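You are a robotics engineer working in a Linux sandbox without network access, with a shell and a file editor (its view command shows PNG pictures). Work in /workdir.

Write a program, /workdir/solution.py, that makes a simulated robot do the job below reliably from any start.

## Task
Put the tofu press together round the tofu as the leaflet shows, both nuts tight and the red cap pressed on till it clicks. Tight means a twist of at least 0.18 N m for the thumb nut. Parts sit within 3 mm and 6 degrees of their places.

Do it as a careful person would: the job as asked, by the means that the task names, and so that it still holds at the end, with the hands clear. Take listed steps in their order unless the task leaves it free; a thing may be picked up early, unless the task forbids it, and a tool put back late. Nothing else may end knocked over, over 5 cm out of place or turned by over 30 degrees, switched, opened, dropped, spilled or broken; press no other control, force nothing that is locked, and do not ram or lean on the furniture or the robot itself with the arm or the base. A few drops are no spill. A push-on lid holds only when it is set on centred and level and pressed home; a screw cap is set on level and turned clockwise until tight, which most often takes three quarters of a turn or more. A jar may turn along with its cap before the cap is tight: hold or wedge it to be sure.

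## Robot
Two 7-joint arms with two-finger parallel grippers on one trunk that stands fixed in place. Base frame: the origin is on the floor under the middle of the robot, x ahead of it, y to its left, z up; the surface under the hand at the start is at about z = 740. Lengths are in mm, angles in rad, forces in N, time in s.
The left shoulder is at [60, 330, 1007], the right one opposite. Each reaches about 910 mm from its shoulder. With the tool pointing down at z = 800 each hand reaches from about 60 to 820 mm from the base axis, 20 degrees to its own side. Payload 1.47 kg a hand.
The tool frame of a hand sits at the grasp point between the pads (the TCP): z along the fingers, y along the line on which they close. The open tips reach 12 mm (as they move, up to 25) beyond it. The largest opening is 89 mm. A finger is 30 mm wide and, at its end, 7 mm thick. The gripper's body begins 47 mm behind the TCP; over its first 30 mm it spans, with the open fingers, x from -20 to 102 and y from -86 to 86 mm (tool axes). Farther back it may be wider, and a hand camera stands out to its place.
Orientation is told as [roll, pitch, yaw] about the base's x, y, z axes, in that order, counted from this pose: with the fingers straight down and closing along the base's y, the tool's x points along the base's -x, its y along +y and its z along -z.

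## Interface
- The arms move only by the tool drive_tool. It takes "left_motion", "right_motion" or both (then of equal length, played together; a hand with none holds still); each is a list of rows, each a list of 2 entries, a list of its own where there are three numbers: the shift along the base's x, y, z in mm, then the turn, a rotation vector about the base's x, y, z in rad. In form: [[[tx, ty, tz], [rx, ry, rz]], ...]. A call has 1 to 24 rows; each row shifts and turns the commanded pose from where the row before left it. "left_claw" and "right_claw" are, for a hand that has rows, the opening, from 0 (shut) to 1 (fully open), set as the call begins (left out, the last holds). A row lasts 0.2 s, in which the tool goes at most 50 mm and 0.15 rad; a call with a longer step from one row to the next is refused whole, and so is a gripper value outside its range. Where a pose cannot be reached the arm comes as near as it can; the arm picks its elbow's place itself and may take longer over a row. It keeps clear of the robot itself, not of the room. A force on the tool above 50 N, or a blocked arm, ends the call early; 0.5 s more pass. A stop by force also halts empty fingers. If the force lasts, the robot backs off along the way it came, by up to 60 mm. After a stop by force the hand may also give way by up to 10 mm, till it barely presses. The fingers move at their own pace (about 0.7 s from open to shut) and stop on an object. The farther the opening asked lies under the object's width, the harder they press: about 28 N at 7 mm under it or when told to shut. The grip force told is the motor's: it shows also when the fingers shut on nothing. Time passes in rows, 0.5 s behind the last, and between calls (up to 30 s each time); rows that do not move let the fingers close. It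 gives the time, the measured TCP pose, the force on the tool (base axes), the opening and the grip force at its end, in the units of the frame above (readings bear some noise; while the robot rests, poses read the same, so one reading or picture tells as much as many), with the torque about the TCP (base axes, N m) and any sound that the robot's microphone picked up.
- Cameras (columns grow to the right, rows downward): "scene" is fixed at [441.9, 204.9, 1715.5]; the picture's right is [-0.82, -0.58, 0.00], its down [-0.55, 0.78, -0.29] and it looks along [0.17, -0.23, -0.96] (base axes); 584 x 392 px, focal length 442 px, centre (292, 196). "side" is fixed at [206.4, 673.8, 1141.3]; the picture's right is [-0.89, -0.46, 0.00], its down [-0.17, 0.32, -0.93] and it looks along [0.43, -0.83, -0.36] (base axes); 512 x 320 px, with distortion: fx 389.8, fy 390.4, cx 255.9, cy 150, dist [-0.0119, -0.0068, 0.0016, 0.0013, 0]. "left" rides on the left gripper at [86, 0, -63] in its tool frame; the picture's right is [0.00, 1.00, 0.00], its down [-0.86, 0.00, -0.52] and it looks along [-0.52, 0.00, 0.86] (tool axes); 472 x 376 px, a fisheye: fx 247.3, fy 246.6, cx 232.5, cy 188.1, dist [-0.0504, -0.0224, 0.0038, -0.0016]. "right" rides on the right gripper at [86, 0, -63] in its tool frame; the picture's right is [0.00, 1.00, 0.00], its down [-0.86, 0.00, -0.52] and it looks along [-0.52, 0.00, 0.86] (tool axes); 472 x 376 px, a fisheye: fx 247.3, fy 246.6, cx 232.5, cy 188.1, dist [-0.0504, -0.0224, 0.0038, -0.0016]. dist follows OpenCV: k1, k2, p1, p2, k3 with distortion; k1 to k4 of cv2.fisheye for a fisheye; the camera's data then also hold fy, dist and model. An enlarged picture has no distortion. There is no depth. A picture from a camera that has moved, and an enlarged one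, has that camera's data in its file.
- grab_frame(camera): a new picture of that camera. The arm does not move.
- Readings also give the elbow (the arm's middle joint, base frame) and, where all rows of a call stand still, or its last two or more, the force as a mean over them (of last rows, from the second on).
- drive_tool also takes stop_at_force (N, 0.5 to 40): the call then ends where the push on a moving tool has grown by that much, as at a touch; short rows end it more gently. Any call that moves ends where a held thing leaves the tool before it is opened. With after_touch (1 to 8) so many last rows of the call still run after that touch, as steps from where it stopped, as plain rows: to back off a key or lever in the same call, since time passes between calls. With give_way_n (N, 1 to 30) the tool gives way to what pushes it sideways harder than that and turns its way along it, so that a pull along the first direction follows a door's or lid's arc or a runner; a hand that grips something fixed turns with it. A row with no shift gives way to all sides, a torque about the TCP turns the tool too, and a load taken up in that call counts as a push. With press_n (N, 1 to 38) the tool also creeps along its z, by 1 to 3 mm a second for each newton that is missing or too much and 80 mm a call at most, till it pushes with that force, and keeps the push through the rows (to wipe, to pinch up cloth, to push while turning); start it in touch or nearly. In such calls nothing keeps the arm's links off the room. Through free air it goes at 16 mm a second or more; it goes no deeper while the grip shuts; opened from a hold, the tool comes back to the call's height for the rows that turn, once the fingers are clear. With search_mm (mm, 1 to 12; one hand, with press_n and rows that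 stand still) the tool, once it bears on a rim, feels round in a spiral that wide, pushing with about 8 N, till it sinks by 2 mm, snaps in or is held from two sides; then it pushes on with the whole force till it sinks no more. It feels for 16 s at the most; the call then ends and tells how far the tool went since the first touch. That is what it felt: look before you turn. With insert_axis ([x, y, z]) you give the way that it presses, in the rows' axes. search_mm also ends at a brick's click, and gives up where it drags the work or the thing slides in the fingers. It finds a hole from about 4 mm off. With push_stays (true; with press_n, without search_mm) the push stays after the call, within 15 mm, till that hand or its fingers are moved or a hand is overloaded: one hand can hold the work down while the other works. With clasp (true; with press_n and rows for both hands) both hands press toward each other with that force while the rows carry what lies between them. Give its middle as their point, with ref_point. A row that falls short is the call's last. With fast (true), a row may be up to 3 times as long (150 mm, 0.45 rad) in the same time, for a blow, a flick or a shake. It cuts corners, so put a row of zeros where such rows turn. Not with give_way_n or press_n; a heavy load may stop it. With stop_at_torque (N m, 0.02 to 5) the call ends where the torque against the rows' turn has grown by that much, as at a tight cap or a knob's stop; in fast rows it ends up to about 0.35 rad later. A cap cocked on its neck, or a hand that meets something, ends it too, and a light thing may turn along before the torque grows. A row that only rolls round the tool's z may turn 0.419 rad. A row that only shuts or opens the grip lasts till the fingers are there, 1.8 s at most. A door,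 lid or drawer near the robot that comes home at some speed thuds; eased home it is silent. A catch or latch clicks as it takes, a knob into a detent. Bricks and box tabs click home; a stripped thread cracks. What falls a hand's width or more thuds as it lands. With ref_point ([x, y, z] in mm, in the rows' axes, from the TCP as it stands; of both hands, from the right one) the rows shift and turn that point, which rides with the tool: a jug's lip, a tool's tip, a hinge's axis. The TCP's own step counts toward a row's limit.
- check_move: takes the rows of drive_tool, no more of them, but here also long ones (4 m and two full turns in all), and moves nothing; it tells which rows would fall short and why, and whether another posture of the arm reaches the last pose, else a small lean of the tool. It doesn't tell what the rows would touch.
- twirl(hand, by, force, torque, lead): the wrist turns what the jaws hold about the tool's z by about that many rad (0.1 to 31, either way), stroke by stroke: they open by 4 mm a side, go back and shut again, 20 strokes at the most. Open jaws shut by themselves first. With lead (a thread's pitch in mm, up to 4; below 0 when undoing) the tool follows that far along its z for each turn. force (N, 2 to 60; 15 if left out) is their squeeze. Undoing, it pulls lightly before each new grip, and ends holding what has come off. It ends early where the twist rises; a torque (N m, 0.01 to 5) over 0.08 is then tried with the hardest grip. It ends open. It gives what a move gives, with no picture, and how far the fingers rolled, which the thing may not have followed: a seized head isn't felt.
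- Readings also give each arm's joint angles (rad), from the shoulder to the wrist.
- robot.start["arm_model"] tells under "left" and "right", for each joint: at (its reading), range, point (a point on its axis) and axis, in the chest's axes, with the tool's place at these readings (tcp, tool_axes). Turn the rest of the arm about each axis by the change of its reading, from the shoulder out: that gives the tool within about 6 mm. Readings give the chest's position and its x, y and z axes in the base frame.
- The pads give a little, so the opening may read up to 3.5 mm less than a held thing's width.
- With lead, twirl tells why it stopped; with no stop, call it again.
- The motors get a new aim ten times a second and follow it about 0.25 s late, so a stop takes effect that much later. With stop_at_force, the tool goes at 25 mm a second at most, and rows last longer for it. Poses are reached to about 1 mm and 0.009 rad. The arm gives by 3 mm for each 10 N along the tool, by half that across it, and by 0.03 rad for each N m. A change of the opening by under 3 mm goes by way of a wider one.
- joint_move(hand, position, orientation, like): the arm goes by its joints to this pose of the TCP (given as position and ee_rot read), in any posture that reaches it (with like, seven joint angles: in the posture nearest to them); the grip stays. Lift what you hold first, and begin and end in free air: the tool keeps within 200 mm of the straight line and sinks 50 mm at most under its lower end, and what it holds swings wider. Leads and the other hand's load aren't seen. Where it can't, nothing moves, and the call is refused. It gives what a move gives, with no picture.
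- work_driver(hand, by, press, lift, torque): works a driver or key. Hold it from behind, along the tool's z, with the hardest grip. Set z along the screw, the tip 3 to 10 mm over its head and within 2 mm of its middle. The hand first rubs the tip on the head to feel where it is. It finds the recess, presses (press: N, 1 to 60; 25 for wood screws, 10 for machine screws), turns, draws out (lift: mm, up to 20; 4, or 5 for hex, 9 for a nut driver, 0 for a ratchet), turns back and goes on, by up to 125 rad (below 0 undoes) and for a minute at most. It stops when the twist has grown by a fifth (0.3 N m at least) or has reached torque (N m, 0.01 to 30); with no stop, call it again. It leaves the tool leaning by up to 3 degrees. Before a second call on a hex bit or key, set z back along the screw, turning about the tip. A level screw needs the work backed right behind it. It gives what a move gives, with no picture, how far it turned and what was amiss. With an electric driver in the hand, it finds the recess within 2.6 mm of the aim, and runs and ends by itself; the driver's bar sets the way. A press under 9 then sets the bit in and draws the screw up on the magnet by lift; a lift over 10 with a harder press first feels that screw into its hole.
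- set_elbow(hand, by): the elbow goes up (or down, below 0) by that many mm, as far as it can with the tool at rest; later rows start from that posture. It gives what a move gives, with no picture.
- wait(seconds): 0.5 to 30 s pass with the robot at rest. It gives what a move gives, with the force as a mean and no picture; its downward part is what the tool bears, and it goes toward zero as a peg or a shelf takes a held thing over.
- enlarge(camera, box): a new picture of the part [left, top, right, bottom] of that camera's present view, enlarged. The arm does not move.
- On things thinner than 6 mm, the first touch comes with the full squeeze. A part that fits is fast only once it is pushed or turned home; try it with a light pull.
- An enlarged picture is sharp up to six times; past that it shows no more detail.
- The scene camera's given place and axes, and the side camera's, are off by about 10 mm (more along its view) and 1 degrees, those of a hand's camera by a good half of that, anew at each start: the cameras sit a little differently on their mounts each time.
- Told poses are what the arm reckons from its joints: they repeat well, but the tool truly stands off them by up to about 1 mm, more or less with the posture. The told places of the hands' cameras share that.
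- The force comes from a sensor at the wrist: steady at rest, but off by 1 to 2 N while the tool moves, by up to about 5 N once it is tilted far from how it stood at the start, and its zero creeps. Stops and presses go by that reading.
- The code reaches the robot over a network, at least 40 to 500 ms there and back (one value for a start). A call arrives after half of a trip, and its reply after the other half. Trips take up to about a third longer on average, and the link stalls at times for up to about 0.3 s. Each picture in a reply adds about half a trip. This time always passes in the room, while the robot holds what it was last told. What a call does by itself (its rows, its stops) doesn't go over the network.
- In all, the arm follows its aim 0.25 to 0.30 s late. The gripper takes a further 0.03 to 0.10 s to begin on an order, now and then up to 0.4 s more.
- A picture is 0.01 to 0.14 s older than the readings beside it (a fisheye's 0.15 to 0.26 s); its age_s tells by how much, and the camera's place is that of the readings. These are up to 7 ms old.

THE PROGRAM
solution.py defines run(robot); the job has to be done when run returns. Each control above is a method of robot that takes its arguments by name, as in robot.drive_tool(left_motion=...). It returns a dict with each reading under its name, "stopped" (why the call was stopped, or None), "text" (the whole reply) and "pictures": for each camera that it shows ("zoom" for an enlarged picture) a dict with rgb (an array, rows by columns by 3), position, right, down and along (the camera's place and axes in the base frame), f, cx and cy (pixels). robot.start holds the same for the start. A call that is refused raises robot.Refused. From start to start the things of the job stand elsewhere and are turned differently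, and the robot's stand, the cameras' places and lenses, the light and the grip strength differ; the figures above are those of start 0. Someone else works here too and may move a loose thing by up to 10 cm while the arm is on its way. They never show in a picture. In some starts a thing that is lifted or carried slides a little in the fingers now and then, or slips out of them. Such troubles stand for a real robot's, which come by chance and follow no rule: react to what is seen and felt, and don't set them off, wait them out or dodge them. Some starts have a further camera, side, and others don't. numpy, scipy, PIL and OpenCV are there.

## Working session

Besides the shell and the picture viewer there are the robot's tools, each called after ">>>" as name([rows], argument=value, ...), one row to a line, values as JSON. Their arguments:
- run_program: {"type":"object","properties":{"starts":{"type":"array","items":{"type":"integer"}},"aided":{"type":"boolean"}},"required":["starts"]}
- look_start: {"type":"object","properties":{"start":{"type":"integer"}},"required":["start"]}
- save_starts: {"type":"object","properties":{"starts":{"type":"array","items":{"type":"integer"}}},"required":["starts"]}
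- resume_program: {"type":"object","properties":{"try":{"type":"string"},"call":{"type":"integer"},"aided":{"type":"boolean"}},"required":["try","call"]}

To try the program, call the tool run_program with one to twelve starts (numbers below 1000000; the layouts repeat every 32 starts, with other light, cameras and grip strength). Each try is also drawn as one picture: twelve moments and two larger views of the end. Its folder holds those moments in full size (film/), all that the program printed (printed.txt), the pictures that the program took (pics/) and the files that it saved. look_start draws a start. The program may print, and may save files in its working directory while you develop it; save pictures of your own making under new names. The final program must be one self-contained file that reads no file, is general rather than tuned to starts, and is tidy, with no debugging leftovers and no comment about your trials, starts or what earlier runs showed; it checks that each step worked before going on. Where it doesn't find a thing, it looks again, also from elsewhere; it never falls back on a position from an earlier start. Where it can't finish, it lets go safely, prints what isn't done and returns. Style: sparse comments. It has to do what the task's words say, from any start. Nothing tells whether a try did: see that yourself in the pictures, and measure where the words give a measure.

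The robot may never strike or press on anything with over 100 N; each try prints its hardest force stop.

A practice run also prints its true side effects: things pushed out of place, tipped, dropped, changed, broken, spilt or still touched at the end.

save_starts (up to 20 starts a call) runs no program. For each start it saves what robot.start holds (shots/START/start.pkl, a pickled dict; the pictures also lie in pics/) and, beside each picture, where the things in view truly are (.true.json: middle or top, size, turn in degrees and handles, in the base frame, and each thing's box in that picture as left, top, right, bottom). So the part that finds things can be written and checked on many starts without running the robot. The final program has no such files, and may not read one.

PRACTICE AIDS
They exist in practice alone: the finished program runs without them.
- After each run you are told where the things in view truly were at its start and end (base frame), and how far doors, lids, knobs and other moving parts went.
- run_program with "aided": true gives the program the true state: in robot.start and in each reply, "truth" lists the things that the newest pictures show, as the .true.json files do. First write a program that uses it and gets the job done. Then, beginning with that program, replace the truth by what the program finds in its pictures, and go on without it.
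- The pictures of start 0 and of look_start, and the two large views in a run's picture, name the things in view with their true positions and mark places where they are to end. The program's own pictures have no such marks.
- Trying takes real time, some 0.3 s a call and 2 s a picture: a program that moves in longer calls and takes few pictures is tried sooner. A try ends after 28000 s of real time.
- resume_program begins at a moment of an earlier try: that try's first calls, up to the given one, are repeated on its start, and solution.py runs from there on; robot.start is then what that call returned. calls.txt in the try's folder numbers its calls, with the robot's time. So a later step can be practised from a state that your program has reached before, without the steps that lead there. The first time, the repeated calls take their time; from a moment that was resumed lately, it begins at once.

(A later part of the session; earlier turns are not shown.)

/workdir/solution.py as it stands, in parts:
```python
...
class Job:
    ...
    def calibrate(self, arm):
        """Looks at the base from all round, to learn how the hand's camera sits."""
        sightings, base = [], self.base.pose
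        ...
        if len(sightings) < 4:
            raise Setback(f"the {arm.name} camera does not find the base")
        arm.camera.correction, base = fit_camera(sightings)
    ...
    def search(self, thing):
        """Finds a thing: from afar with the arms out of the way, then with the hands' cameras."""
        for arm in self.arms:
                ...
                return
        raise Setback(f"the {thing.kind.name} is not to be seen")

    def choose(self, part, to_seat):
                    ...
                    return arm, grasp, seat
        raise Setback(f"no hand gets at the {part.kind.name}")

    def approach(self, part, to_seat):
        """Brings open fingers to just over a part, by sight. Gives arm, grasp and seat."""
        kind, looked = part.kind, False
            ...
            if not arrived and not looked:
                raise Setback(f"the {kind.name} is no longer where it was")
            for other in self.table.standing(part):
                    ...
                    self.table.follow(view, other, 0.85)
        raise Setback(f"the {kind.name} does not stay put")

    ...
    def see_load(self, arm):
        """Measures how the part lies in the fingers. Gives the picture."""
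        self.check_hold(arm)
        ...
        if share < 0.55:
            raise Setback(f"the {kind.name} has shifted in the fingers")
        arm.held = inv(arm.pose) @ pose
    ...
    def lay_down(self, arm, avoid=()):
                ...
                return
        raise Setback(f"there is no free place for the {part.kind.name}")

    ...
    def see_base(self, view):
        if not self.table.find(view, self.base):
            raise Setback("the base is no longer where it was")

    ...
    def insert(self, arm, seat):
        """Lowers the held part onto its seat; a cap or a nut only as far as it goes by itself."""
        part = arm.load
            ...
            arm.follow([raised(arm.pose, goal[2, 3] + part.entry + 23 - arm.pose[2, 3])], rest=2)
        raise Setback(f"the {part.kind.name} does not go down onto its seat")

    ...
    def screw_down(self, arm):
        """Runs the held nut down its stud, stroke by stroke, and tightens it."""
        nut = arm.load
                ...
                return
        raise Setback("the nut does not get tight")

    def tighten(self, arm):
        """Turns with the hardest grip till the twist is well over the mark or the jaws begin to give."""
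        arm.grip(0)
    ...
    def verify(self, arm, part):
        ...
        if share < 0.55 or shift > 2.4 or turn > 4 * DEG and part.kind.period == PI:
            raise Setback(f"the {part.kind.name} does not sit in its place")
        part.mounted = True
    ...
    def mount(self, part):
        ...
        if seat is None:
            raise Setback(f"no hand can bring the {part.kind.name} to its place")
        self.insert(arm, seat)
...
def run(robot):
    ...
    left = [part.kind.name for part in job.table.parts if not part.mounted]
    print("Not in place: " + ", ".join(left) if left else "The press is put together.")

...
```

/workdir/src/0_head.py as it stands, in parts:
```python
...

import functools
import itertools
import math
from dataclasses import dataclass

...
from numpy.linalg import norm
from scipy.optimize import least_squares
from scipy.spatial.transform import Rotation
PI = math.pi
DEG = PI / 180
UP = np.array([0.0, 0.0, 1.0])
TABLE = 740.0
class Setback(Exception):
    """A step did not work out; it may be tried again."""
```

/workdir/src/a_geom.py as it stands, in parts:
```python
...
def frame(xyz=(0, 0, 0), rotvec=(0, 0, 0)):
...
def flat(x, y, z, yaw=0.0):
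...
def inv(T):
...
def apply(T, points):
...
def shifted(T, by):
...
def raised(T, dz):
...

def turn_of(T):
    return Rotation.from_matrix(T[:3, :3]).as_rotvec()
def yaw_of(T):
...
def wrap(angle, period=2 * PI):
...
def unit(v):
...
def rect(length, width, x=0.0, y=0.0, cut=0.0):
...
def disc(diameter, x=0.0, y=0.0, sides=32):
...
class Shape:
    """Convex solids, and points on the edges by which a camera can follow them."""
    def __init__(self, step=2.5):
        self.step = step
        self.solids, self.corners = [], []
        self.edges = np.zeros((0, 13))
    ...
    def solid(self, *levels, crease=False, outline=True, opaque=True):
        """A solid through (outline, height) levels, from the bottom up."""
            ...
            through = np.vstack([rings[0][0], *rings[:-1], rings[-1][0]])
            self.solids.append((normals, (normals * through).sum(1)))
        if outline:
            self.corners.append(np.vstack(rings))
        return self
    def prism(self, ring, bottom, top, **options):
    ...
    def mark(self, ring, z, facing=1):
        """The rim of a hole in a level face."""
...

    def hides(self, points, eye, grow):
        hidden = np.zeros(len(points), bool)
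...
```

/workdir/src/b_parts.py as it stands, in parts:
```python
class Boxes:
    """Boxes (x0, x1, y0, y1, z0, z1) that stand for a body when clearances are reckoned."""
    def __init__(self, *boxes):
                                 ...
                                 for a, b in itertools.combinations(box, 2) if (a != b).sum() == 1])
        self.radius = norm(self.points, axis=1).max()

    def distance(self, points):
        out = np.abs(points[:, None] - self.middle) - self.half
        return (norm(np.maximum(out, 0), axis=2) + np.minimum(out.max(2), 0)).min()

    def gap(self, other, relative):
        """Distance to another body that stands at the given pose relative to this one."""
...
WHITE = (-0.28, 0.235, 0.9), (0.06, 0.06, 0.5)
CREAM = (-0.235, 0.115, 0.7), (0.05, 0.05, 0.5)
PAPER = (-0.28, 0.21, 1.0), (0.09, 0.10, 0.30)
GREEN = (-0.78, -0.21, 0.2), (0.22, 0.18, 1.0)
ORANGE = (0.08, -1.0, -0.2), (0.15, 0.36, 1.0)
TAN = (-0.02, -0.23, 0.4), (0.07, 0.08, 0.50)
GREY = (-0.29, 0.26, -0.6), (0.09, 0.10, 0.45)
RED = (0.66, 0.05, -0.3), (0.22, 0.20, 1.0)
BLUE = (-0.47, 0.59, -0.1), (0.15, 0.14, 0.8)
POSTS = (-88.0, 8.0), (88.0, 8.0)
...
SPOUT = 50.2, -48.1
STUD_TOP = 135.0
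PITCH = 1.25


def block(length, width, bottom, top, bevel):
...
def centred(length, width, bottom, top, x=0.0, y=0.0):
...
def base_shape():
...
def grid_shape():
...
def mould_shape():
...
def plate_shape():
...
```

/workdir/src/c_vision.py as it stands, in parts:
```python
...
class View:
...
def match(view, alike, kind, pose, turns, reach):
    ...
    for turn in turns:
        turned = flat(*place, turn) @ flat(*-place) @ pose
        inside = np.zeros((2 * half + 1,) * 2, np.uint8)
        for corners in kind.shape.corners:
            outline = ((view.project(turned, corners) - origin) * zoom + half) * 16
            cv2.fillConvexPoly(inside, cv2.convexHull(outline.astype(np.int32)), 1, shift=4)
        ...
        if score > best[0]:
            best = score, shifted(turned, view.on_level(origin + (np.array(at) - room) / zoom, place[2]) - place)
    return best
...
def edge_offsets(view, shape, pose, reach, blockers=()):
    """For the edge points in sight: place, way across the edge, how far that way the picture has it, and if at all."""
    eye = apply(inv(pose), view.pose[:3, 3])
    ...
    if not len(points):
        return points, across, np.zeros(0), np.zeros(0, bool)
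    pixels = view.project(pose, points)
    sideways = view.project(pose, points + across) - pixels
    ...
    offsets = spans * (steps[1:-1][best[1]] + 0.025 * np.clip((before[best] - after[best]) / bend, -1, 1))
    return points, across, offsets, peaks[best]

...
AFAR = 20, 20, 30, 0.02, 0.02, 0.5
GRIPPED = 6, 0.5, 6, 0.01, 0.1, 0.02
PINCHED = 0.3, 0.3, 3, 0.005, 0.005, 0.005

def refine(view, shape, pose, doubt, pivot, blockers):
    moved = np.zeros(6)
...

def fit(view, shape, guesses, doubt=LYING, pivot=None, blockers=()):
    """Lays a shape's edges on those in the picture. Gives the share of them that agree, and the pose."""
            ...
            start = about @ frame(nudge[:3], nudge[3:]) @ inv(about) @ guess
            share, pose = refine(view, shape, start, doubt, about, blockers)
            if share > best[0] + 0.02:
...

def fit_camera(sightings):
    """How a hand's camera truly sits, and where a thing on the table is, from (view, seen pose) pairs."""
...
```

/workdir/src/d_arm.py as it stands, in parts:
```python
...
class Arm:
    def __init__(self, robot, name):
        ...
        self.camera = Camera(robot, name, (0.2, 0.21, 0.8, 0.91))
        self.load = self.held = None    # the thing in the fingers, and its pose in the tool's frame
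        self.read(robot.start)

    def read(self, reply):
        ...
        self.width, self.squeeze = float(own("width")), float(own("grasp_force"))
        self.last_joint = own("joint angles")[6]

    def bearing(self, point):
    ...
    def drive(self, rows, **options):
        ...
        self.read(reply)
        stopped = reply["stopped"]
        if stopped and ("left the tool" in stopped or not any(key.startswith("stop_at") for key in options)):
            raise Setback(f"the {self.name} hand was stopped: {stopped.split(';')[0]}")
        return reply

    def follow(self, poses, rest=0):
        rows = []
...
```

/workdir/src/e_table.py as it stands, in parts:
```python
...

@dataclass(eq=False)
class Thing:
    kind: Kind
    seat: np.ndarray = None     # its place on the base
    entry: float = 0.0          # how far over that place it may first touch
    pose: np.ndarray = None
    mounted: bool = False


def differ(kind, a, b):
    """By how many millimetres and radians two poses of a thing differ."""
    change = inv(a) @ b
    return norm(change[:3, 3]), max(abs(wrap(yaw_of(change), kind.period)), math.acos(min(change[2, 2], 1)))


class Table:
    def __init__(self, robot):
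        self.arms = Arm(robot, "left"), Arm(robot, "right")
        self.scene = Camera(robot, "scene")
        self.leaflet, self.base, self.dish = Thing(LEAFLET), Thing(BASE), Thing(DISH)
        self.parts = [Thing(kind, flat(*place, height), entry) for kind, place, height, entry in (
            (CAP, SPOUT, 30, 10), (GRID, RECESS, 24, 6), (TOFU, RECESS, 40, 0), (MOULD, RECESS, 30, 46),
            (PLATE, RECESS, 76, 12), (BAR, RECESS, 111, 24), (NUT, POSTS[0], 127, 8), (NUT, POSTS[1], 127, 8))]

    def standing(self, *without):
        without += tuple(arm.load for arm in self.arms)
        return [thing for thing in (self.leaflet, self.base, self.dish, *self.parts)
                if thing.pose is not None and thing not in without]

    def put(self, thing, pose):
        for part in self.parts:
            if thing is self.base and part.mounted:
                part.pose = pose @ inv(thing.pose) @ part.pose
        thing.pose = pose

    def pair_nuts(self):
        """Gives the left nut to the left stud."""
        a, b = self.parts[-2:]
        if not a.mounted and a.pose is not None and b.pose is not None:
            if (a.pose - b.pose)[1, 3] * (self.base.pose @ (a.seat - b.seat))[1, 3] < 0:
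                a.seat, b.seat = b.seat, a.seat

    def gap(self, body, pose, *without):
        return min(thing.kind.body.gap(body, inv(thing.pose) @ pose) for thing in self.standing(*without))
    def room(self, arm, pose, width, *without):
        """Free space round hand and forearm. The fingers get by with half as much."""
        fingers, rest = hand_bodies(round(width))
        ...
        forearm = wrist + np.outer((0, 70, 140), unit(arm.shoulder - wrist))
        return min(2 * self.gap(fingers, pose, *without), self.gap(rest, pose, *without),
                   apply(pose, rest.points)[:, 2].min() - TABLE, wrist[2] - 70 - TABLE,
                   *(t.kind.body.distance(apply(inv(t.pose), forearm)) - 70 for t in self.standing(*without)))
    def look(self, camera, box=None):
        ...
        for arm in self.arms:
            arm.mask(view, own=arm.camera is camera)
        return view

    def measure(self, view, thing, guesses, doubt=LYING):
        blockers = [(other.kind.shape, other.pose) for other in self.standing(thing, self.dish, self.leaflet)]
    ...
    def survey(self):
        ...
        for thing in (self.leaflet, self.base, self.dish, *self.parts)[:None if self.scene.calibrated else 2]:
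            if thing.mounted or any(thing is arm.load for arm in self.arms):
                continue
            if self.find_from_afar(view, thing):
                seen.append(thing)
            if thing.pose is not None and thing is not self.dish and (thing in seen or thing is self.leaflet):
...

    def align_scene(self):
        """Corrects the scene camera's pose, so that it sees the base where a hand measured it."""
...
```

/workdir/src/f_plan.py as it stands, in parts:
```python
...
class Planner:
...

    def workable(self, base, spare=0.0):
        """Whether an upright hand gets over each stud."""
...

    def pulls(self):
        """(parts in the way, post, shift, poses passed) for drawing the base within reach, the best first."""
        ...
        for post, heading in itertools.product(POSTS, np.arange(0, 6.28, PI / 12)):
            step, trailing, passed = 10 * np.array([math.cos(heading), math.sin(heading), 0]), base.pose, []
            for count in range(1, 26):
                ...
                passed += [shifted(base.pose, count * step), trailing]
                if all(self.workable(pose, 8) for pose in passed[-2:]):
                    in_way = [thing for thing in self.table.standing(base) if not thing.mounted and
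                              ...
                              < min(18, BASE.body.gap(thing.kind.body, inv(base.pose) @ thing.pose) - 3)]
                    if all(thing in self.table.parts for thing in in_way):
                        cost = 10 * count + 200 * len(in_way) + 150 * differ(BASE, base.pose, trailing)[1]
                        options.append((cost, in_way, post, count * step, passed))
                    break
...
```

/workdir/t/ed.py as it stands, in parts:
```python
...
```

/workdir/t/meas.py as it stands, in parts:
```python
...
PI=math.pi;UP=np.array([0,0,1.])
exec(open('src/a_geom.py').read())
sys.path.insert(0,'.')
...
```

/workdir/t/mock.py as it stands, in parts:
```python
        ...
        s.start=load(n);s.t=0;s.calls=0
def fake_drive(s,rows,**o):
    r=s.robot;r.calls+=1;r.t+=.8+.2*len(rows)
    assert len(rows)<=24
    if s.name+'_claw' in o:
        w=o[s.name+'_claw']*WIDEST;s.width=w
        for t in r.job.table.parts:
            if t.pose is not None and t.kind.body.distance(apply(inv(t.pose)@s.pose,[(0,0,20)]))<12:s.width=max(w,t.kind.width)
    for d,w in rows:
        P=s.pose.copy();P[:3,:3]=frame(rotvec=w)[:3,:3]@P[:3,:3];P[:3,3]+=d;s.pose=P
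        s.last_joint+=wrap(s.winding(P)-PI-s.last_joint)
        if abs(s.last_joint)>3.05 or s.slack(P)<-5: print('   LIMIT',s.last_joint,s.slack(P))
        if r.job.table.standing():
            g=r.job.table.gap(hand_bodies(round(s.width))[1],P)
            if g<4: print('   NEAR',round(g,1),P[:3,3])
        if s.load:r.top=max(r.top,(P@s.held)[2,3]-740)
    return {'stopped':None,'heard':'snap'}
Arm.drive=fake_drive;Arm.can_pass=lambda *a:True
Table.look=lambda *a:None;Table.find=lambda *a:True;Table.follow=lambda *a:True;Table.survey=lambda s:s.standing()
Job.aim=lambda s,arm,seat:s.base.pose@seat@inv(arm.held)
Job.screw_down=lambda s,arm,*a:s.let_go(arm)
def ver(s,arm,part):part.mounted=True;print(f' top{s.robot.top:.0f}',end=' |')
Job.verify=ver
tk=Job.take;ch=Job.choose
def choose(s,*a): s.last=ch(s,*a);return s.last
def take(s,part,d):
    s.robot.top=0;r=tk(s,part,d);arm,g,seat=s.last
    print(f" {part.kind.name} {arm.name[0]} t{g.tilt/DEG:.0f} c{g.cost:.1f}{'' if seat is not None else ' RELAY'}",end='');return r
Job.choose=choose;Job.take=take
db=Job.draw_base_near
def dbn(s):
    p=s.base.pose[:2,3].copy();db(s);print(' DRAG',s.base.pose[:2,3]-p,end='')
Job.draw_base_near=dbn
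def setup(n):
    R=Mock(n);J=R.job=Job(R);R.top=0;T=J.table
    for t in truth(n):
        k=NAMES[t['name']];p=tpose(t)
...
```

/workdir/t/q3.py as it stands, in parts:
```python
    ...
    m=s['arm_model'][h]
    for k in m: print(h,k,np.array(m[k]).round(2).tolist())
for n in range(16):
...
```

```bash
cd /workdir; sed -i 's/np.array(m\[k\]).round(2).tolist()/m[k]/' t/q3.py; python3 t/q3.py; grep "   \. l" runs/016_start2/trace.txt | sed 's/ F \[[^]]*\] M [-0-9.]*//' | cut -c1-140;  grep -h "   \. l" runs/016_start4/trace.txt | sed 's/ F \[[^]]*\] M [-0-9.]*//' | cut -c1-140 | head -8
```

```text
left at [1.48894, -0.62622, -0.82816, 2.02022, -0.44768, 1.57446, -2.37696]
left range [[-3.05433, 3.05433], [-2.02458, 2.05949], [-3.05433, 3.05433], [-0.05236, 3.15905], [-3.05433, 3.05433], [-1.65806, 3.10669], [-3.05433, 3.05433]]
left point [[60.0, 330.0, 0.0], [60.0, 330.0, 0.0], [46.0, 501.2, 237.4], [86.9, 475.6, 258.2], [357.2, 263.2, 329.8], [357.2, 263.2, 329.8], [412.2, 210.7, 232.9]]
left axis [[0.0, 0.0, -1.0], [0.9967, 0.0817, 0.0], [0.0479, -0.5841, -0.8102], [0.6253, 0.6501, -0.4318], [-0.7224, 0.6915, -0.005], [0.6915, 0.7224, 0.0012], [-0.0018, 0.0001, 1.0]]
left slides [False, False, False, False, False, False, False]
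left tcp [412.5, 210.7, 83.1]
left tool_axes [[-1.0, -0.0011, -0.0018], [-0.0011, 1.0, -0.0001], [0.0018, -0.0001, -1.0]]
right at [0.44488, -0.05707, 0.09617, 1.98165, 0.00593, 1.21649, -2.60246]
right range [[-3.05433, 3.05433], [-2.02458, 2.05949], [-3.05433, 3.05433], [-0.05236, 3.15905], [-3.05433, 3.05433], [-1.65806, 3.10669], [-3.05433, 3.05433]]
right point [[60.0, -330.0, 0.0], [60.0, -330.0, 0.0], [44.9, -337.2, 292.5], [89.8, -310.2, 295.5], [388.4, -131.1, 249.5], [388.4, -131.1, 249.5], [453.6, -92.1, 152.5]]
right axis [[0.0, 0.0, 1.0], [-0.4304, 0.9027, 0.0], [-0.0515, -0.0246, 0.9984], [-0.515, 0.8572, -0.0055], [0.805, 0.4814, -0.3467], [-0.5132, 0.8582, 0.0], [0.0002, 0.0001, -1.0]]
right slides [False, False, False, False, False, False, False]
right tcp [453.6, -92.1, 2.7]
right tool_axes [[-1.0, 0.0001, -0.0002], [0.0001, 1.0, 0.0001], [0.0002, 0.0001, -1.0]]
0 [1.183, -0.414, -0.67, 2.098, -0.257, 1.381, -2.536] [60.0, 416.0, 1291.9] [-0.983, 0.684, 1.532, 1.728, -0.691, 1.426, -2.482] [207.2, -456.0, 1233.2] [-0.0, 0.0, 1006.9]
1 [0.667, -0.347, -0.262, 2.096, -0.089, 1.381, -2.705] [26.9, 373.1, 1300.0] [1.019, -0.457, -0.365, 2.087, -0.159, 1.485, -2.44] [30.9, -412.0, 1292.1] [-0.1, -0.0, 1007.0]
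2 [1.489, -0.627, -0.827, 2.021, -0.447, 1.574, -2.377] [87.1, 476.1, 1265.1] [0.445, -0.058, 0.096, 1.981, 0.005, 1.216, -2.602] [89.9, -310.0, 1302.9] [-0.0, 0.0, 1007.0]
3 [1.431, -0.738, -0.822, 2.18, -0.518, 1.522, -2.354] [74.1, 504.0, 1247.9] [-0.925, -0.272, 0.264, 1.955, 0.07, 1.45, 2.463] [53.0, -297.9, 1302.9] [-0.1, -0.1, 1006.9]
4 [1.073, -0.48, -0.407, 2.107, -0.185, 1.482, -2.417] [34.1, 420.9, 1289.1] [1.442, -0.485, -0.827, 2.011, -0.353, 1.477, -2.435] [85.0, -439.2, 1283.1] [-0.0, -0.1, 1007.0]
5 [0.707, -0.185, -0.223, 2.051, -0.045, 1.276, -2.642] [65.1, 340.8, 1304.0] [1.452, -0.361, -0.899, 2.143, -0.298, 1.243, -2.457] [92.0, -406.9, 1293.0] [0.0, -0.0, 1007.0]
6 [0.766, -0.305, -0.126, 2.058, -0.038, 1.389, -2.485] [37.0, 361.1, 1302.1] [1.253, -0.888, -0.674, 2.199, -0.508, 1.691, -2.423] [28.0, -531.9, 1223.1] [-0.2, 0.1, 1007.1]
7 [1.381, -0.398, -1.08, 2.124, -0.37, 1.234, -2.677] [88.0, 427.9, 1286.8] [1.414, -0.529, -0.808, 2.039, -0.374, 1.492, -2.433] [79.1, -451.1, 1277.9] [-0.0, -0.0, 1006.9]
8 [0.705, -0.188, -0.225, 2.047, -0.044, 1.276, -2.646] [64.2, 341.9, 1304.2] [1.365, -0.614, -0.782, 2.121, -0.421, 1.491, -2.426] [68.1, -473.0, 1268.1] [-0.0, 0.0, 1007.0]
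9 [0.663, -0.351, -0.262, 2.087, -0.091, 1.393, -2.709] [26.0, 373.0, 1300.0] [0.817, -0.155, -0.305, 1.972, -0.049, 1.318, -2.615] [74.0, -338.0, 1303.9] [0.2, 0.2, 1007.0]
10 [0.941, -0.344, -0.281, 2.07, -0.094, 1.403, -2.45] [41.0, 380.1, 1300.0] [1.026, -0.445, -0.368, 2.084, -0.155, 1.478, -2.435] [34.2, -410.1, 1293.1] [-0.1, -0.1, 1006.8]
11 [0.628, -0.469, -0.293, 2.244, -0.134, 1.353, -2.747] [-2.0, 393.8, 1290.9] [0.979, -0.192, -0.461, 1.955, -0.087, 1.36, -2.597] [74.0, -350.8, 1304.0] [-0.1, 0.0, 1007.0]
12 [0.679, -0.302, -0.253, 2.058, -0.075, 1.375, -2.69] [38.3, 363.7, 1302.1] [1.405, -0.529, -0.84, 2.149, -0.394, 1.381, -2.424] [79.0, -451.9, 1278.2] [-0.0, -0.0, 1007.0]
13 [0.719, -0.129, -0.202, 1.93, -0.026, 1.339, -2.616] [77.0, 328.9, 1304.2] [1.339, -0.677, -0.733, 2.072, -0.435, 1.606, -2.431] [59.1, -487.2, 1260.0] [0.1, -0.0, 1007.0]
14 [1.192, -0.445, -0.761, 2.082, -0.305, 1.4, -2.606] [59.1, 429.1, 1288.1] [1.276, -0.222, -1.005, 2.044, -0.199, 1.223, -2.791] [92.1, -377.9, 1299.0] [0.2, 0.0, 1007.0]
15 [1.061, -0.386, -0.38, 2.03, -0.14, 1.473, -2.423] [45.1, 396.1, 1297.1] [1.356, -0.63, -0.785, 2.15, -0.433, 1.477, -2.421] [65.8, -477.1, 1264.9] [-0.0, -0.0, 1007.0]
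[1 3s]   . l 12 [-112.3  189.   -83.1]  [300.2, 399.5, 1006.9] w 88.8 0.1 j7 -1.497 el [-105.  509. 1179.] 
[5 12s]   . l 19 [ 367.2 -300.2  -66.9]  [667.6, 100.2, 940.2] w 88.8 0.1 j7 -1.976 el [ 309.  328. 1171.] 
[7 16s]   . l 13 [ 21.5 -46.9  -0.2]  [684.1, 64.1, 940.1] w 88.8 0.2 j7 -0.983 el [ 342.  301. 1099.]  left hand out of reach, approached a
[8 17s]   . l 4 [  5.  -10.8  -0.1]  [683.8, 63.3, 939.8] w 88.8 0.0 j7 -0.953 el [ 341.  301. 1099.]  left hand out of reach, approached as
[9 21s]   . l 19 [-383.8  336.7   67.2]  [299.7, 399.0, 1006.6] w 88.8 0.1 j7 0.093 el [  -7.  613. 1070.] 
[11 27s]   . l 24 [ 388.7 -243.9  -66.6]  [687.2, 155.3, 940.3] w 88.8 0.1 j7 2.553 el [ 312.  356. 1163.] 
[12 28s]   . l 1 [0. 0. 0.]  [687.2, 155.1, 940.3] w 88.8 0.1 j7 2.553 el [ 312.  356. 1163.] 
[14 33s]   . l 13 [ 23.3 -34.9  -0.3]  [711.3, 120.1, 939.4] w 88.8 0.0 j7 1.351 el [ 334.  303. 1120.] 
[16 36s]   . l 13 [ -4.9 -33.6   0.6]  [706.1, 98.0, 939.6] w 88.8 0.1 j7 0.618 el [ 342.  298. 1096.]  left hand out of reach, approached a
[17 37s]   . l 5 [  0.3 -11.5   0.4]  [706.1, 95.6, 939.1] w 88.8 0.0 j7 0.517 el [ 342.  297. 1096.]  left hand out of reach, approached as
[18 42s]   . l 19 [-406.1  304.4   67.9]  [298.9, 400.2, 1006.7] w 88.8 0.1 j7 1.511 el [ -23.  606. 1081.] 
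[20 47s]   . l 19 [ 389.5 -245.1  -66.7]  [688.6, 155.7, 940.0] w 88.8 0.1 j7 2.609 el [ 320.  367. 1147.] 
[22 53s]   . l 13 [36.6 -7.9  0. ]  [725.4, 147.4, 940.2] w 88.8 0.1 j7 1.335 el [ 339.  304. 1107.] 
[24 56s]   . l 13 [-19.8 -60.8  -0.2]  [712.0, 111.2, 939.4] w 88.8 0.1 j7 0.717 el [ 343.  300. 1096.]  left hand out of reach, approached 
[25 57s]   . l 6 [ -6.4 -24.6   0.6]  [708.7, 103.0, 939.6] w 88.8 0.1 j7 0.585 el [ 342.  298. 1096.]  left hand out of reach, approached a
[26 62s]   . l 19 [-408.7  297.    67.4]  [300.9, 400.5, 1006.8] w 88.8 0.0 j7 1.614 el [ -10.  612. 1073.] 
[1 3s]   . l 12 [-61.3 248.7 -80.6]  [300.2, 400.2, 1006.8] w 88.7 0.0 j7 -1.709 el [-124.  436. 1216.] 
[26 52s]   . l 21 [ 351.6 -421.7  -66.8]  [652.5, -21.7, 940.0] w 88.7 0.0 j7 -2.402 el [ 277.  177. 1141.] 
[28 56s]   . l 13 [ -6.9 -11.7   0. ]  [644.6, -34.2, 939.4] w 88.7 0.0 j7 -1.267 el [ 273.  168. 1138.] 
[30 61s]   . l 13 [20.2 31.3  0.6]  [664.4, -2.5, 940.6] w 88.7 0.1 j7 -0.218 el [ 279.  172. 1132.] 
[32 66s]   . l 13 [18.5 36.  -0.6]  [683.8, 33.7, 939.5] w 88.7 0.1 j7 0.878 el [ 291.  183. 1124.] 
[34 70s]   . l 13 [-0.1 -0.2  0.5]  [683.9, 33.4, 940.8] w 88.7 0.0 j7 1.995 el [ 289.  177. 1121.] 
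[37 76s]   . l 22 [-60.9 -29.6 -16.8]  [622.2, 4.7, 923.3] w 88.7 0.1 j7 -0.229 el [ 225.  162. 1189.] 
[38 78s]   . l 1 [0. 0. 0.] {'left_claw': 36.0} [622.2, 4.6, 923.1] w 35.9 0.1 j7 -0.237 el [ 225.  162. 1189.] 
```

```bash
cd /workdir && cp -r src /tmp/src_v1 && cat > /tmp/p.py <<'E'
exec(open('/workdir/t/ed.py').read())
f='src/0_head.py'
sub(f,'from dataclasses import dataclass','from dataclasses import dataclass, replace')
sub(f,'from scipy.optimize','from scipy import ndimage\nfrom scipy.optimize')

f='src/a_geom.py'
sub(f,'self.solids, self.corners = [], []','self.solids, self.blocks, self.corners = [], [], []')
sub(f,'''            self.solids.append((normals, (normals * through).sum(1)))
''','''            self.solids.append((normals, (normals * through).sum(1)))
            self.blocks.append(np.vstack(rings))
''')
sub(f,'    def hides(self','''    def moved(self, T):
        out, e, R = Shape(), self.edges, T[:3, :3].T
        out.edges = np.c_[apply(T, e[:, :3]), e[:, 3:6] @ R, e[:, 6:9] @ R, e[:, 9:12] @ R, e[:, 12]]
        out.solids = [(normals @ R, offsets + normals @ R @ T[:3, 3]) for normals, offsets in self.solids]
        out.blocks, out.corners = ([apply(T, points) for points in group] for group in (self.blocks, self.corners))
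        return out

    def hides(self''')
sub(f,'''        self.radius = norm(self.points, axis=1).max()
''','''        self.radius = norm(self.points, axis=1).max()
        self.low, self.high = self.points.min(0), self.points.max(0)
        self.centre = (self.low + self.high) / 2

    def lowest(self, pose):
        return apply(pose, self.corners)[..., 2].min()
''')
sub(f,'def turn_of(T):','''def turned(T, rotvec, about):
    return frame(about, rotvec) @ frame(-about) @ T


def turn_of(T):''')

f='src/b_parts.py'
between(f,'@dataclass(eq=False)\nclass Kind',None,'''def nut_shape():
    shape = Shape(1).prism(disc(NUT_WIDTH, sides=8), 6, 18).prism(disc(18, sides=16), 0, 6, outline=False)
    return shape.mark(disc(8.5), 18).mark(disc(8.5), 0, -1)


def bar_shape():
    shape = Shape().prism(rect(205.8, 25.6), 0, 16)
    for x, _ in POSTS:
        shape.mark(disc(9.4, x), 16).mark(disc(9.4, x), 0, -1)
    return shape


@dataclass(eq=False)
class Kind:
    """A sort of thing, lying a certain way up."""
    name: str
    colour: tuple
    shape: Shape
    body: Boxes             # the last box is the one to take it by
    period: float = PI
    grip: float = 0.0       # height of the finger tips over its foot
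    slide: float = 0.0      # how far from its middle they may take it
    squeeze: float = 7.0    # how far under its width they are told to shut
    flips: bool = False     # it is the same upside down
    lean: float = 0.0
    tips: tuple = ()        # turns that topple it toward the right way up


BASE = Kind("base", WHITE, base_shape(),
            Boxes(centred(220, 135, 0, 30), centred(10, 10, 30, 40, *SPOUT),
                  *(centred(13, 13, 30, 111, *post) for post in POSTS),
                  *(centred(8, 8, 111, STUD_TOP, *post) for post in POSTS)), period=2 * PI)
GRID = Kind("grid", GREEN, grid_shape(), Boxes(centred(108, 49, 0, 16)), grip=7.5, slide=36, flips=True)
TOFU = Kind("tofu", CREAM, Shape().solid(*block(104, 45, 0, 36, 2)), Boxes(centred(104, 45, 0, 36)),
            grip=10, slide=8, squeeze=1.6, flips=True)
MOULD = Kind("mould", ORANGE, mould_shape(), Boxes(centred(117, 58, 0, 58)), grip=33, slide=32, flips=True)
PLATE = Kind("plate", GREEN, plate_shape(), Boxes(centred(108, 49, 0, 8), centred(60, 24, 8, 34)), grip=16, slide=20)
BAR = Kind("bar", TAN, bar_shape(), Boxes(centred(206, 26, 0, 16)), grip=3, slide=48, flips=True)
NUT = Kind("nut", GREY, nut_shape(), Boxes(centred(NUT_WIDTH, NUT_WIDTH, 0, 18)), period=PI / 4, grip=6, slide=9)
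CAP = Kind("cap", RED, Shape(1).solid((disc(20), 0), (disc(20), 18), (disc(16), 20)).mark(disc(12, sides=48), 0, -1),
           Boxes(centred(20, 20, 0, 20)), period=PI / 16, grip=5, slide=10)
DISH = Kind("dish", BLUE, Shape(4).prism(rect(150, 95, cut=11), 0, 10), Boxes(centred(150, 95, 0, 10)))
LEAFLET = Kind("leaflet", PAPER, Shape(10).prism(rect(297, 420, 148.5), -3, 0),
               Boxes((0, 297, -210, 210, -60, 0)), period=2 * PI, lean=-62 * DEG)


def tumbled(kind, degrees, tip, grip, period):
    """The kind as it lies after a turn, and the frame of the upright thing in that of the lying one."""
    inner = frame(rotvec=np.radians(degrees)).round()
    boxes = sorted(apply(inner, kind.body.corners), key=lambda box: box[:, 2].max())
    inner[:3, 3] = -np.r_[boxes[-1].mean(0)[:2], kind.body.lowest(inner)]
    body = Boxes(*(np.c_[box.min(0), box.max(0)] for box in boxes + inner[:3, 3]))
    tips = tuple(np.radians(tip) * way for way in (1, -1)[:1 + (period <= PI)])
    return replace(kind, shape=kind.shape.moved(inner), body=body, period=period, grip=grip, tips=tips), inner


STANCES = {kind.name: [(kind, np.eye(4)), *(tumbled(kind, *way) for way in ways)] for kind, *ways in (
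    (CAP, ((0, 90, 0), (0, -80, 0), 1.5, 2 * PI), ((0, 180, 0), (0, 80, 0), 1.5, CAP.period)),
    (NUT, ((0, 90, 0), (0, -80, 0), 3, 2 * PI), ((0, 180, 0), (0, 80, 0), 1.5, NUT.period)),
    (GRID, ((90, 0, 0), (45, 0, 0), 37, PI), ((0, 90, 0), (0, 70, 0), 75, PI)),
    (TOFU, ((90, 0, 0), (55, 0, 0), 29, PI), ((0, 90, 0), (0, 70, 0), 55, PI)),
    (MOULD, ((90, 0, 0), (56, 0, 0), 48, PI), ((0, 90, 0), (0, 70, 0), 80, PI)),
    (BAR, ((90, 0, 0), (45, 0, 0), 17, PI)),
    (PLATE, ((90, 0, 0), (-45, 0, 0), 40, 2 * PI), ((180, 0, 0), (38, 0, 0), 25, PI)))}


def stance(kind, pose):
    """The way of lying that comes nearest to this pose of an upright kind: (kind, pose)."""
    alike = [pose @ frame(rotvec=(flip, 0, 0)) @ flat(0, 0, 0, turn)
             for flip in (0, PI)[:1 + kind.flips] for turn in np.arange(0, 6.28, kind.period)]
    return max(((lying, same @ inv(inner)) for lying, inner in STANCES[kind.name] for same in alike),
               key=lambda option: option[1][2, 2].round(6))
''')
sub(f,'PITCH = 1.25\n','PITCH = 1.25\nNUT_WIDTH = 31.4\n')

f='src/c_vision.py'
sub(f,'''        turned = flat(*place, turn) @ flat(*-place) @ pose
''','''        trial = turned(pose, turn * UP, place)
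''')
sub(f,'view.project(turned, corners)','view.project(trial, corners)')
sub(f,'shifted(turned, view.on_level','shifted(trial, view.on_level')
sub(f,'"""For the edge points in sight: place, way across the edge, how far that way the picture has it, and if at all."""','"""For the edge points in sight: place, way across the edge, how far that way the picture has it, how plainly."""')
sub(f,'np.zeros(0), np.zeros(0, bool)\n    pixels','np.zeros(0), np.zeros(0)\n    pixels')
sub(f,'return points, across, offsets, peaks[best]','return points, across, offsets, peaks[best] * here[best] / view.grain')
between(f,'def refine(','def fit(','''def refine(views, shape, pose, doubt, pivot, blockers):
    """Gives the share of edge points that agree, the pose, and the weight of evidence for it."""
    moved = np.zeros(6)
    for span in np.geomspace(5, 1, 8):
        found = [edge_offsets(view, shape, pose, span, blockers) for view in views]
        points, across, offsets, strength = map(np.concatenate, zip(*found))
        seen = strength > 0
        if seen.sum() < 25:
            return 0.0, pose, 0.0
        step = solve(slopes(inv(pivot) @ pose, points, across)[seen], offsets[seen], doubt, moved, 0.4 * span)
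        pose = pivot @ frame(step[:3], step[3:]) @ inv(pivot) @ pose
        moved += step
    agree = seen & (np.abs(offsets) < 0.2 + 0.1 * len(views) + 0.5 / views[0].scale(pose[:3, 3]))
    return agree.mean(), pose, np.sum(agree * np.minimum(strength / 3, 1) - 0.4)


''')
sub(f,'share, pose = refine(view, shape, start, doubt, about, blockers)','share, pose, _ = refine([view], shape, start, doubt, about, blockers)')
sub(f,'GRIPPED = ','FALLEN = 20, 20, 20, 0.5, 0.5, 0.5\nGRIPPED = ')
sub(f,'def fit_camera(','''def colour_votes(view, alike, points, blockers):
    """1 where a point shows in the colour, -1 where it does not, about 0 where it may be hidden."""
    pixels, eye = view.project(np.eye(4), points), view.pose[:3, 3]
    votes = sample((2 * alike - 1) * view.clear, pixels[None], cv2.INTER_LINEAR)[0]
    for shape, pose in blockers:
        votes[(votes < 0) & shape.hides(apply(inv(pose), points), apply(inv(pose), eye), 1)] = -0.15
    return votes


def gather(views, kind, near, blockers):
    """The middle of the space that shows in a thing's colour from all sides, or None."""
    cells = np.mgrid[-75:76:5, -75:76:5, 3:150:5].T + (*near[:2], TABLE)
    votes = sum(colour_votes(view, view.likeness(kind.colour), cells.reshape(-1, 3), blockers) for view in views)
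    lumps, count = ndimage.label(votes.reshape(cells.shape[:3]) > max(1, 0.65 * votes.max()))
    return cells[lumps == np.bincount(lumps[lumps > 0]).argmax()].mean(0) if count else None


def tumbles(views, kind, middle, blockers):
    """Poses, any way up, in which a thing's silhouettes cover its colour best."""
    size, patches = 0.8 * norm(kind.body.high - kind.body.low), []
    plane = np.mgrid[-48:48, -48:48, 0:1].T.reshape(-1, 3) * size / 48
    for view in views:
        votes = colour_votes(view, view.likeness(kind.colour), middle + plane @ view.pose[:3, :3].T, blockers)
        patches.append((view, view.project(np.eye(4), [middle]), 48 / size / view.scale(middle), votes))

    def scored(pose):
        total = 0.0
        for view, origin, zoom, votes in patches:
            inside = np.zeros((96, 96), np.float32)
            for corners in kind.shape.blocks:
                outline = ((view.project(pose, corners) - origin) * zoom + 48) * 16
                cv2.fillConvexPoly(inside, cv2.convexHull(outline.astype(np.int32)), 1, shift=4)
            total += inside.ravel() @ votes
        return total, pose

    def climb(best, spreads):
        for spread in spreads:
            step = dice.normal(0, spread, 6) * (dice.random(6) < 0.5)
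            trial = scored(best[1] @ turned(frame(step[:3] * size / 4), step[3:], kind.body.centre))
            best = trial if trial[0] > best[0] else best
        return best

    dice = np.random.default_rng(0)
    field = [scored(frame(middle, turn) @ frame(-kind.body.centre))
             for turn in Rotation.from_quat(dice.normal(size=(600, 4))).as_rotvec()]
    for keep, spreads in ((50, (0.4, 0.15, 30)), (20, (0.25, 0.05, 80)), (6, (0.1, 0.02, 150))):
        field = [climb(best, np.geomspace(*spreads)) for best in sorted(field, key=lambda item: -item[0])[:keep]]
    return [pose for _, pose in field]


def fit_camera(''')

f='src/d_arm.py'
sub(f,'''        self.load = self.held = None    # the thing in the fingers, and its pose in the tool's frame
''','''        self.load = self.held = None    # the thing in the fingers, and its pose in the tool's frame
        self.grasp = None
''')
sub(f,'''        self.last_joint = own("joint angles")[6]
''','''        self.joints = own("joint angles")
''')
sub(f,'self.last_joint','self.joints[6]',0)
sub(f,'''        stopped = reply["stopped"]
        if stopped and ("left the tool" in stopped or not any(key.startswith("stop_at") for key in options)):
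            raise Setback(f"the {self.name} hand was stopped: {stopped.split(';')[0]}")
        return reply
''','''        self.check_hold()
        if reply["stopped"] and not any(key.startswith("stop_at") for key in options):
            raise Setback(f"the {self.name} hand was stopped: {reply['stopped'].split(';')[0]}")
        return reply

    def check_hold(self):
        if self.load and (self.squeeze < 1 or not -4 < self.width - self.grasp.width < 8):
            part = self.release()
            part.lose()
            raise Setback(f"the {part.kind.name} is not in the fingers")

    def release(self):
        part, self.load = self.load, None
        part.pose = self.pose @ self.held
        return part

    def straighten(self):
        """Brings the elbow over the line from shoulder to wrist, where no joint is near its end."""
        if abs(self.joints[2]) > 0.4:
            like = self.joints * (0, 1, 0, 1, 0, 1, 1)
            like[0] = -self.side * self.bearing(self.pose[:3, 3])
            orientation = Rotation.from_matrix((self.pose @ DOWN)[:3, :3]).as_euler("xyz")
            with contextlib.suppress(self.robot.Refused):
                self.read(self.robot.joint_move(hand=self.name, position=self.pose[:3, 3].tolist(),
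                                                orientation=orientation.tolist(), like=like.tolist()))
''')
sub('src/0_head.py','import functools','import contextlib\nimport functools')

f='src/e_table.py'
sub(f,'''    mounted: bool = False
''','''    lost_at: np.ndarray = None  # about where it is, if it may have tumbled
    fast: bool = False          # clicked home or screwed tight
    mounted: bool = False

    def lose(self):
        self.lost_at, self.pose, self.mounted = self.pose[:3, 3], None, False
        self.kind = STANCES[self.kind.name][0][0]

    def lies_flat(self):
        return self.pose[2, 2] > 0.997 and self.pose[2, 3] < TABLE + 8
''')
sub(f,'''    def gap(self''','''    def on_seat(self, part, above=2.0):
        """Whether a part is in its place, or no more than so far over it."""
        seat = self.base.pose @ part.seat
        shift = (part.pose - seat)[:3, 3]
        aligned = part.pose[2, 2] > 0.99 if part.kind.period < PI else differ(part.kind, seat, part.pose)[1] < 4 * DEG
        return aligned and not part.kind.tips and norm(shift[:2]) < 2.4 and -2.5 < shift[2] < above

    def gap(self''')
sub(f,'''        return min(2 * self.gap(fingers, pose, *without), self.gap(rest, pose, *without),
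                   apply(pose, rest.points)[:, 2].min() - TABLE, wrist[2] - 70 - TABLE,''','''        return min(3 * self.gap(fingers, pose, *without), self.gap(rest, pose, *without),
                   20 * (fingers.lowest(pose) - TABLE), rest.lowest(pose) - TABLE, wrist[2] - 70 - TABLE,''')
sub(f,'The fingers get by with half as much.','The fingers get by with less.')
sub(f,'''            arm.mask(view, own=arm.camera is camera)
''','''            arm.mask(view, own=arm.camera is camera)
''')
between(f,'    def measure(','    def follow(','''    def blockers(self, thing):
        return ([(other.kind.shape, other.pose) for other in self.standing(thing, self.dish, self.leaflet)]
                + [(arm.load.kind.shape, arm.pose @ arm.held) for arm in self.arms if arm.load])

    def measure(self, view, thing, guesses, doubt=LYING):
        return fit(view, thing.kind.shape, guesses, doubt, blockers=self.blockers(thing))

''')
sub(f,'''            if thing.mounted or any(thing is arm.load for arm in self.arms):
                continue
            if self.find_from_afar(view, thing):
''','''            if thing.lost_at is not None or any(thing is arm.load for arm in self.arms):
                continue
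            if thing in self.parts and thing.pose is not None and (thing.kind.tips or not thing.lies_flat()):
                continue
            if self.find_from_afar(view, thing):
''')
sub(f,'    def align_scene(','''    def hide_lookalikes(self, view, part):
        for other in self.standing(part):
            if other is self.leaflet or other.kind.colour is part.kind.colour:
                view.cover(other.pose, other.kind.shape.corners * (other.kind is not GRID), 3)
        if part.kind.colour is GREY:
            view.cover(self.base.pose, BASE.shape.corners[1:], 1)

    def patches(self, view, part):
        """Places where a lost part's colour shows, the likeliest first."""
        self.hide_lookalikes(view, part)
        blobs = cv2.morphologyEx((view.likeness(part.kind.colour) > 0.5) * view.clear, cv2.MORPH_OPEN, np.ones((4, 4)))
        _, _, stats, middles = cv2.connectedComponentsWithStats(blobs)
        full, found = np.prod((part.kind.body.high - part.kind.body.low)[:2]), []
        for area, middle in zip(stats[1:, 4], middles[1:]):
            place = view.on_level(middle, TABLE + 25)
            share = area / full / view.scale(place) ** 2
            if 0.12 < share < 4 and 200 < place[0] < 1100 and abs(place[1]) < 700:
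                found.append((abs(math.log(share)) + norm((place - part.lost_at)[:2]) / 250, place))
        return [place for _, place in sorted(found, key=lambda item: item[0])]

    def make_out(self, views, part, near):
        """Works out from several views how a lost part lies."""
        kind, blockers = part.kind, self.blockers(part)
        for view in views:
            self.hide_lookalikes(view, part)
        middle = gather(views, kind, near, blockers)
        best = 0, None
        for guess, roll in itertools.product([] if middle is None else tumbles(views, kind, middle, blockers),
                                             (0, PI / 2 if kind.flips else PI)):
            guess = guess @ turned(np.eye(4), (roll, 0, 0), kind.shape.corners[0].mean(0))
            share, pose, evidence = refine(views, kind.shape, guess, FALLEN, frame(middle), blockers)
            afloat = min(apply(pose, np.vstack(kind.shape.blocks))[:, 2].min() - TABLE, self.gap(kind.body, pose))
            evidence *= 1 - 0.06 * np.clip(abs(afloat) - 2, 0, 4)
            if share > 0.55 and evidence > best[0]:
                best = evidence, pose
        if best[1] is not None:
            (part.kind, part.pose), part.lost_at = stance(kind, best[1]), None
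            if part.lies_flat() and part.pose[2, 3] < TABLE + 2.5:
                part.pose = flat(*part.pose[:2, 3], TABLE, yaw_of(part.pose))
        return part.lost_at is None

    def align_scene(''')

f='src/f_plan.py'
between(f,'@dataclass(eq=False)\nclass Grasp','    def workable(','''@dataclass(eq=False)
class Grasp:
    cost: float
    hold: np.ndarray    # the tool in the thing's frame
    width: float
    opening: float
    tilt: float
    square: bool        # the pads lie flat on the thing
    tipped: np.ndarray  # how to set a tumbled thing down so that it topples


def tipped(kind, hold, width, turn):
    fingers, rest = hand_bodies(round(width + 4))
    for rotvec in kind.tips:
        pose = frame(rotvec=rotvec) @ flat(0, 0, 0, -turn * (kind.period < PI))
        foot = apply(pose, np.vstack(kind.shape.blocks))[:, 2].min()
        level = min(foot, fingers.lowest(pose @ hold) - 1.5)
        if foot - level < 6 and rest.lowest(pose @ hold) - level > 12 and (pose @ hold)[2, 2] < -0.5:
            return raised(pose, -level)
    return None


@functools.lru_cache(None)
def grasps(kind):
    """Ways to take a thing, the plainest first. A leaning hand reaches farther."""
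    (*_, ledge), (*_, top), sides = *kind.body.corners[-1, :2], 2 * kind.body.half[-1]
    small = sides[0] < 40
    slants = (0,) if small or kind.tips else (0, -1, 1, -2, 2)
    styles = [(7.5 * DEG * roll, 12 * DEG * skew, 18, kind.grip) for roll in slants for skew in slants]
    styles += [(0, 0, play, height) for play in (18, 7) for height in (kind.grip, (kind.grip + top) / 2)][1:]
    found = []
    for turn, slide, tilt, (roll, skew, play, height) in itertools.product(
            np.arange(0, 6.28, np.clip(kind.period, PI / 8, PI / 2)), np.linspace(-kind.slide, kind.slide, 5),
            np.arange(-30, 51, 10) * DEG, styles):
        width = sides[round(abs(math.cos(turn)))]
        if width > 60 or small and slide and abs(tilt) > 0.2:
            continue
        rise, lean, end = abs(math.sin(roll)), abs(math.sin(tilt)), tip(width)
        opening = min(width + play + 32 * abs(math.sin(skew)) + (top - height) * rise, WIDEST)
        low = max(height, ledge * (not kind.tips) + 1.5 + (opening / 2 + 7) * rise - (end - tip(opening)) * math.cos(tilt))
        if low + width / 2 * rise > top - 3:
            continue
        back = math.copysign(end * lean if kind.tips else max(0, end * lean - 16 * math.cos(tilt) + 2), tilt)
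        hold = (flat(0, 0, 0, turn) @ flat(slide, 0, (top + low) / 2, skew) @ frame(rotvec=(roll, 0, 0))
                @ tool_pose((-back, 0, (low - top) / 2 + end * math.cos(tilt) + 16 * lean), PI, (0, -tilt, 0)))
        cost = (abs(tilt) + 3 * abs(roll) + 4 * abs(skew) + abs(slide) / (12 if small else 70)
                + 0.5 * (play < 18) + 0.9 * (height > kind.grip))
        found.append(Grasp(cost, hold, width, opening, tilt, not (roll or skew or small and slide),
                           tipped(kind, hold, width, turn)))
    return sorted(found, key=lambda grasp: grasp.cost)


class Planner:
    def __init__(self, table):
        self.table = table

    def strain(self, arm, pose, width, part, lift=LIFT):
        """How awkward a pose is; infinite if it is out of reach or too tight."""
        room = self.table.room(arm, pose, width, part) if arm.reaches(pose, lift) else 0
        return math.inf if room < 7 else max(0, 24 - room) / 24 + max(0, 15 - arm.slack(pose)) / 100

    def picks(self, part, onward, pose=None):
        """(arm, grasp, seat) for taking a part, the best first. Onward grasps serve to seat it or to right it."""
        kind, options, best = part.kind, [], math.inf
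        steepest = {NUT: 0.0, CAP: 0.4}.get(kind, 0.6)
        to_seat = onward and not kind.tips
        for grasp, arm in itertools.product(grasps(kind), self.table.arms):
            if grasp.cost > best + 0.2:
                break
            if onward and not (grasp.square and (abs(grasp.tilt) <= steepest if to_seat else grasp.tipped is not None)):
                continue
            pick = (part.pose if pose is None else pose) @ grasp.hold
            cost = grasp.cost + self.strain(arm, pick, grasp.opening, part)
            if cost == math.inf or kind.body.gap(hand_bodies(round(grasp.opening))[1], grasp.hold) < 6:
                continue
            cost += 0.06 * abs(arm.winding(pick) - arm.winding(arm.pose)) + norm((pick - arm.pose)[:2, 3]) / 1500
            for turn in np.arange(0, 6.28, max(kind.period, PI / 4)) if to_seat else [0]:
                seat, extra = part.seat @ flat(0, 0, 0, turn), 0
                if to_seat:
                    place = self.table.base.pose @ seat @ grasp.hold
                    if kind is NUT and abs(arm.winding(place) - 3.05 - 2.25 * arm.side) > 0.4:
                        continue
                    extra = self.strain(arm, raised(place, 6), grasp.width + 12, part, part.entry + 18)
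                    extra += 0.05 * abs(arm.winding(place) - arm.winding(pick))
                if extra < math.inf:
                    options.append((cost + extra, arm, grasp, seat if to_seat else None))
                    best = min(best, cost + extra)
        return [option[1:] for option in sorted(options, key=lambda option: option[0])]

    def free_places(self, arm, avoid=()):
        """Tool poses that set the held part on a free spot of the table, handy for both arms."""
        part, tipped = arm.load, arm.grasp.tipped
        here, home = (arm.pose @ arm.held)[:2, 3], self.table.base.pose[:2, 3]
        keep_free = part.kind.body
        if part.kind.tips:
            keep_free = Boxes(centred(2 * part.kind.body.radius + 30, 110, 0, 30))

        def detour(spot):
            handy = min(other.slack(other.upright((*spot, TABLE + 60), PI)) for other in self.table.arms)
            return norm(spot - here) + 0.5 * norm(spot - home) + 500 * (handy < 20)

        spots = sorted(np.mgrid[340:661:32, -384:385:32].reshape(2, -1).T, key=detour)
        turns = sorted(np.arange(-5, 7) * PI / 6, key=abs)
        for margin, place, turn in itertools.product((40, 20, 5), spots, turns):
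            pose = flat(*place, TABLE, yaw_of(arm.pose @ arm.held) + turn)
            if self.table.gap(keep_free, pose) < margin or any(
                    BASE.body.gap(keep_free, inv(base) @ pose) < margin for base in avoid):
                continue
            goal = (pose if tipped is None else pose @ tipped) @ inv(arm.held)
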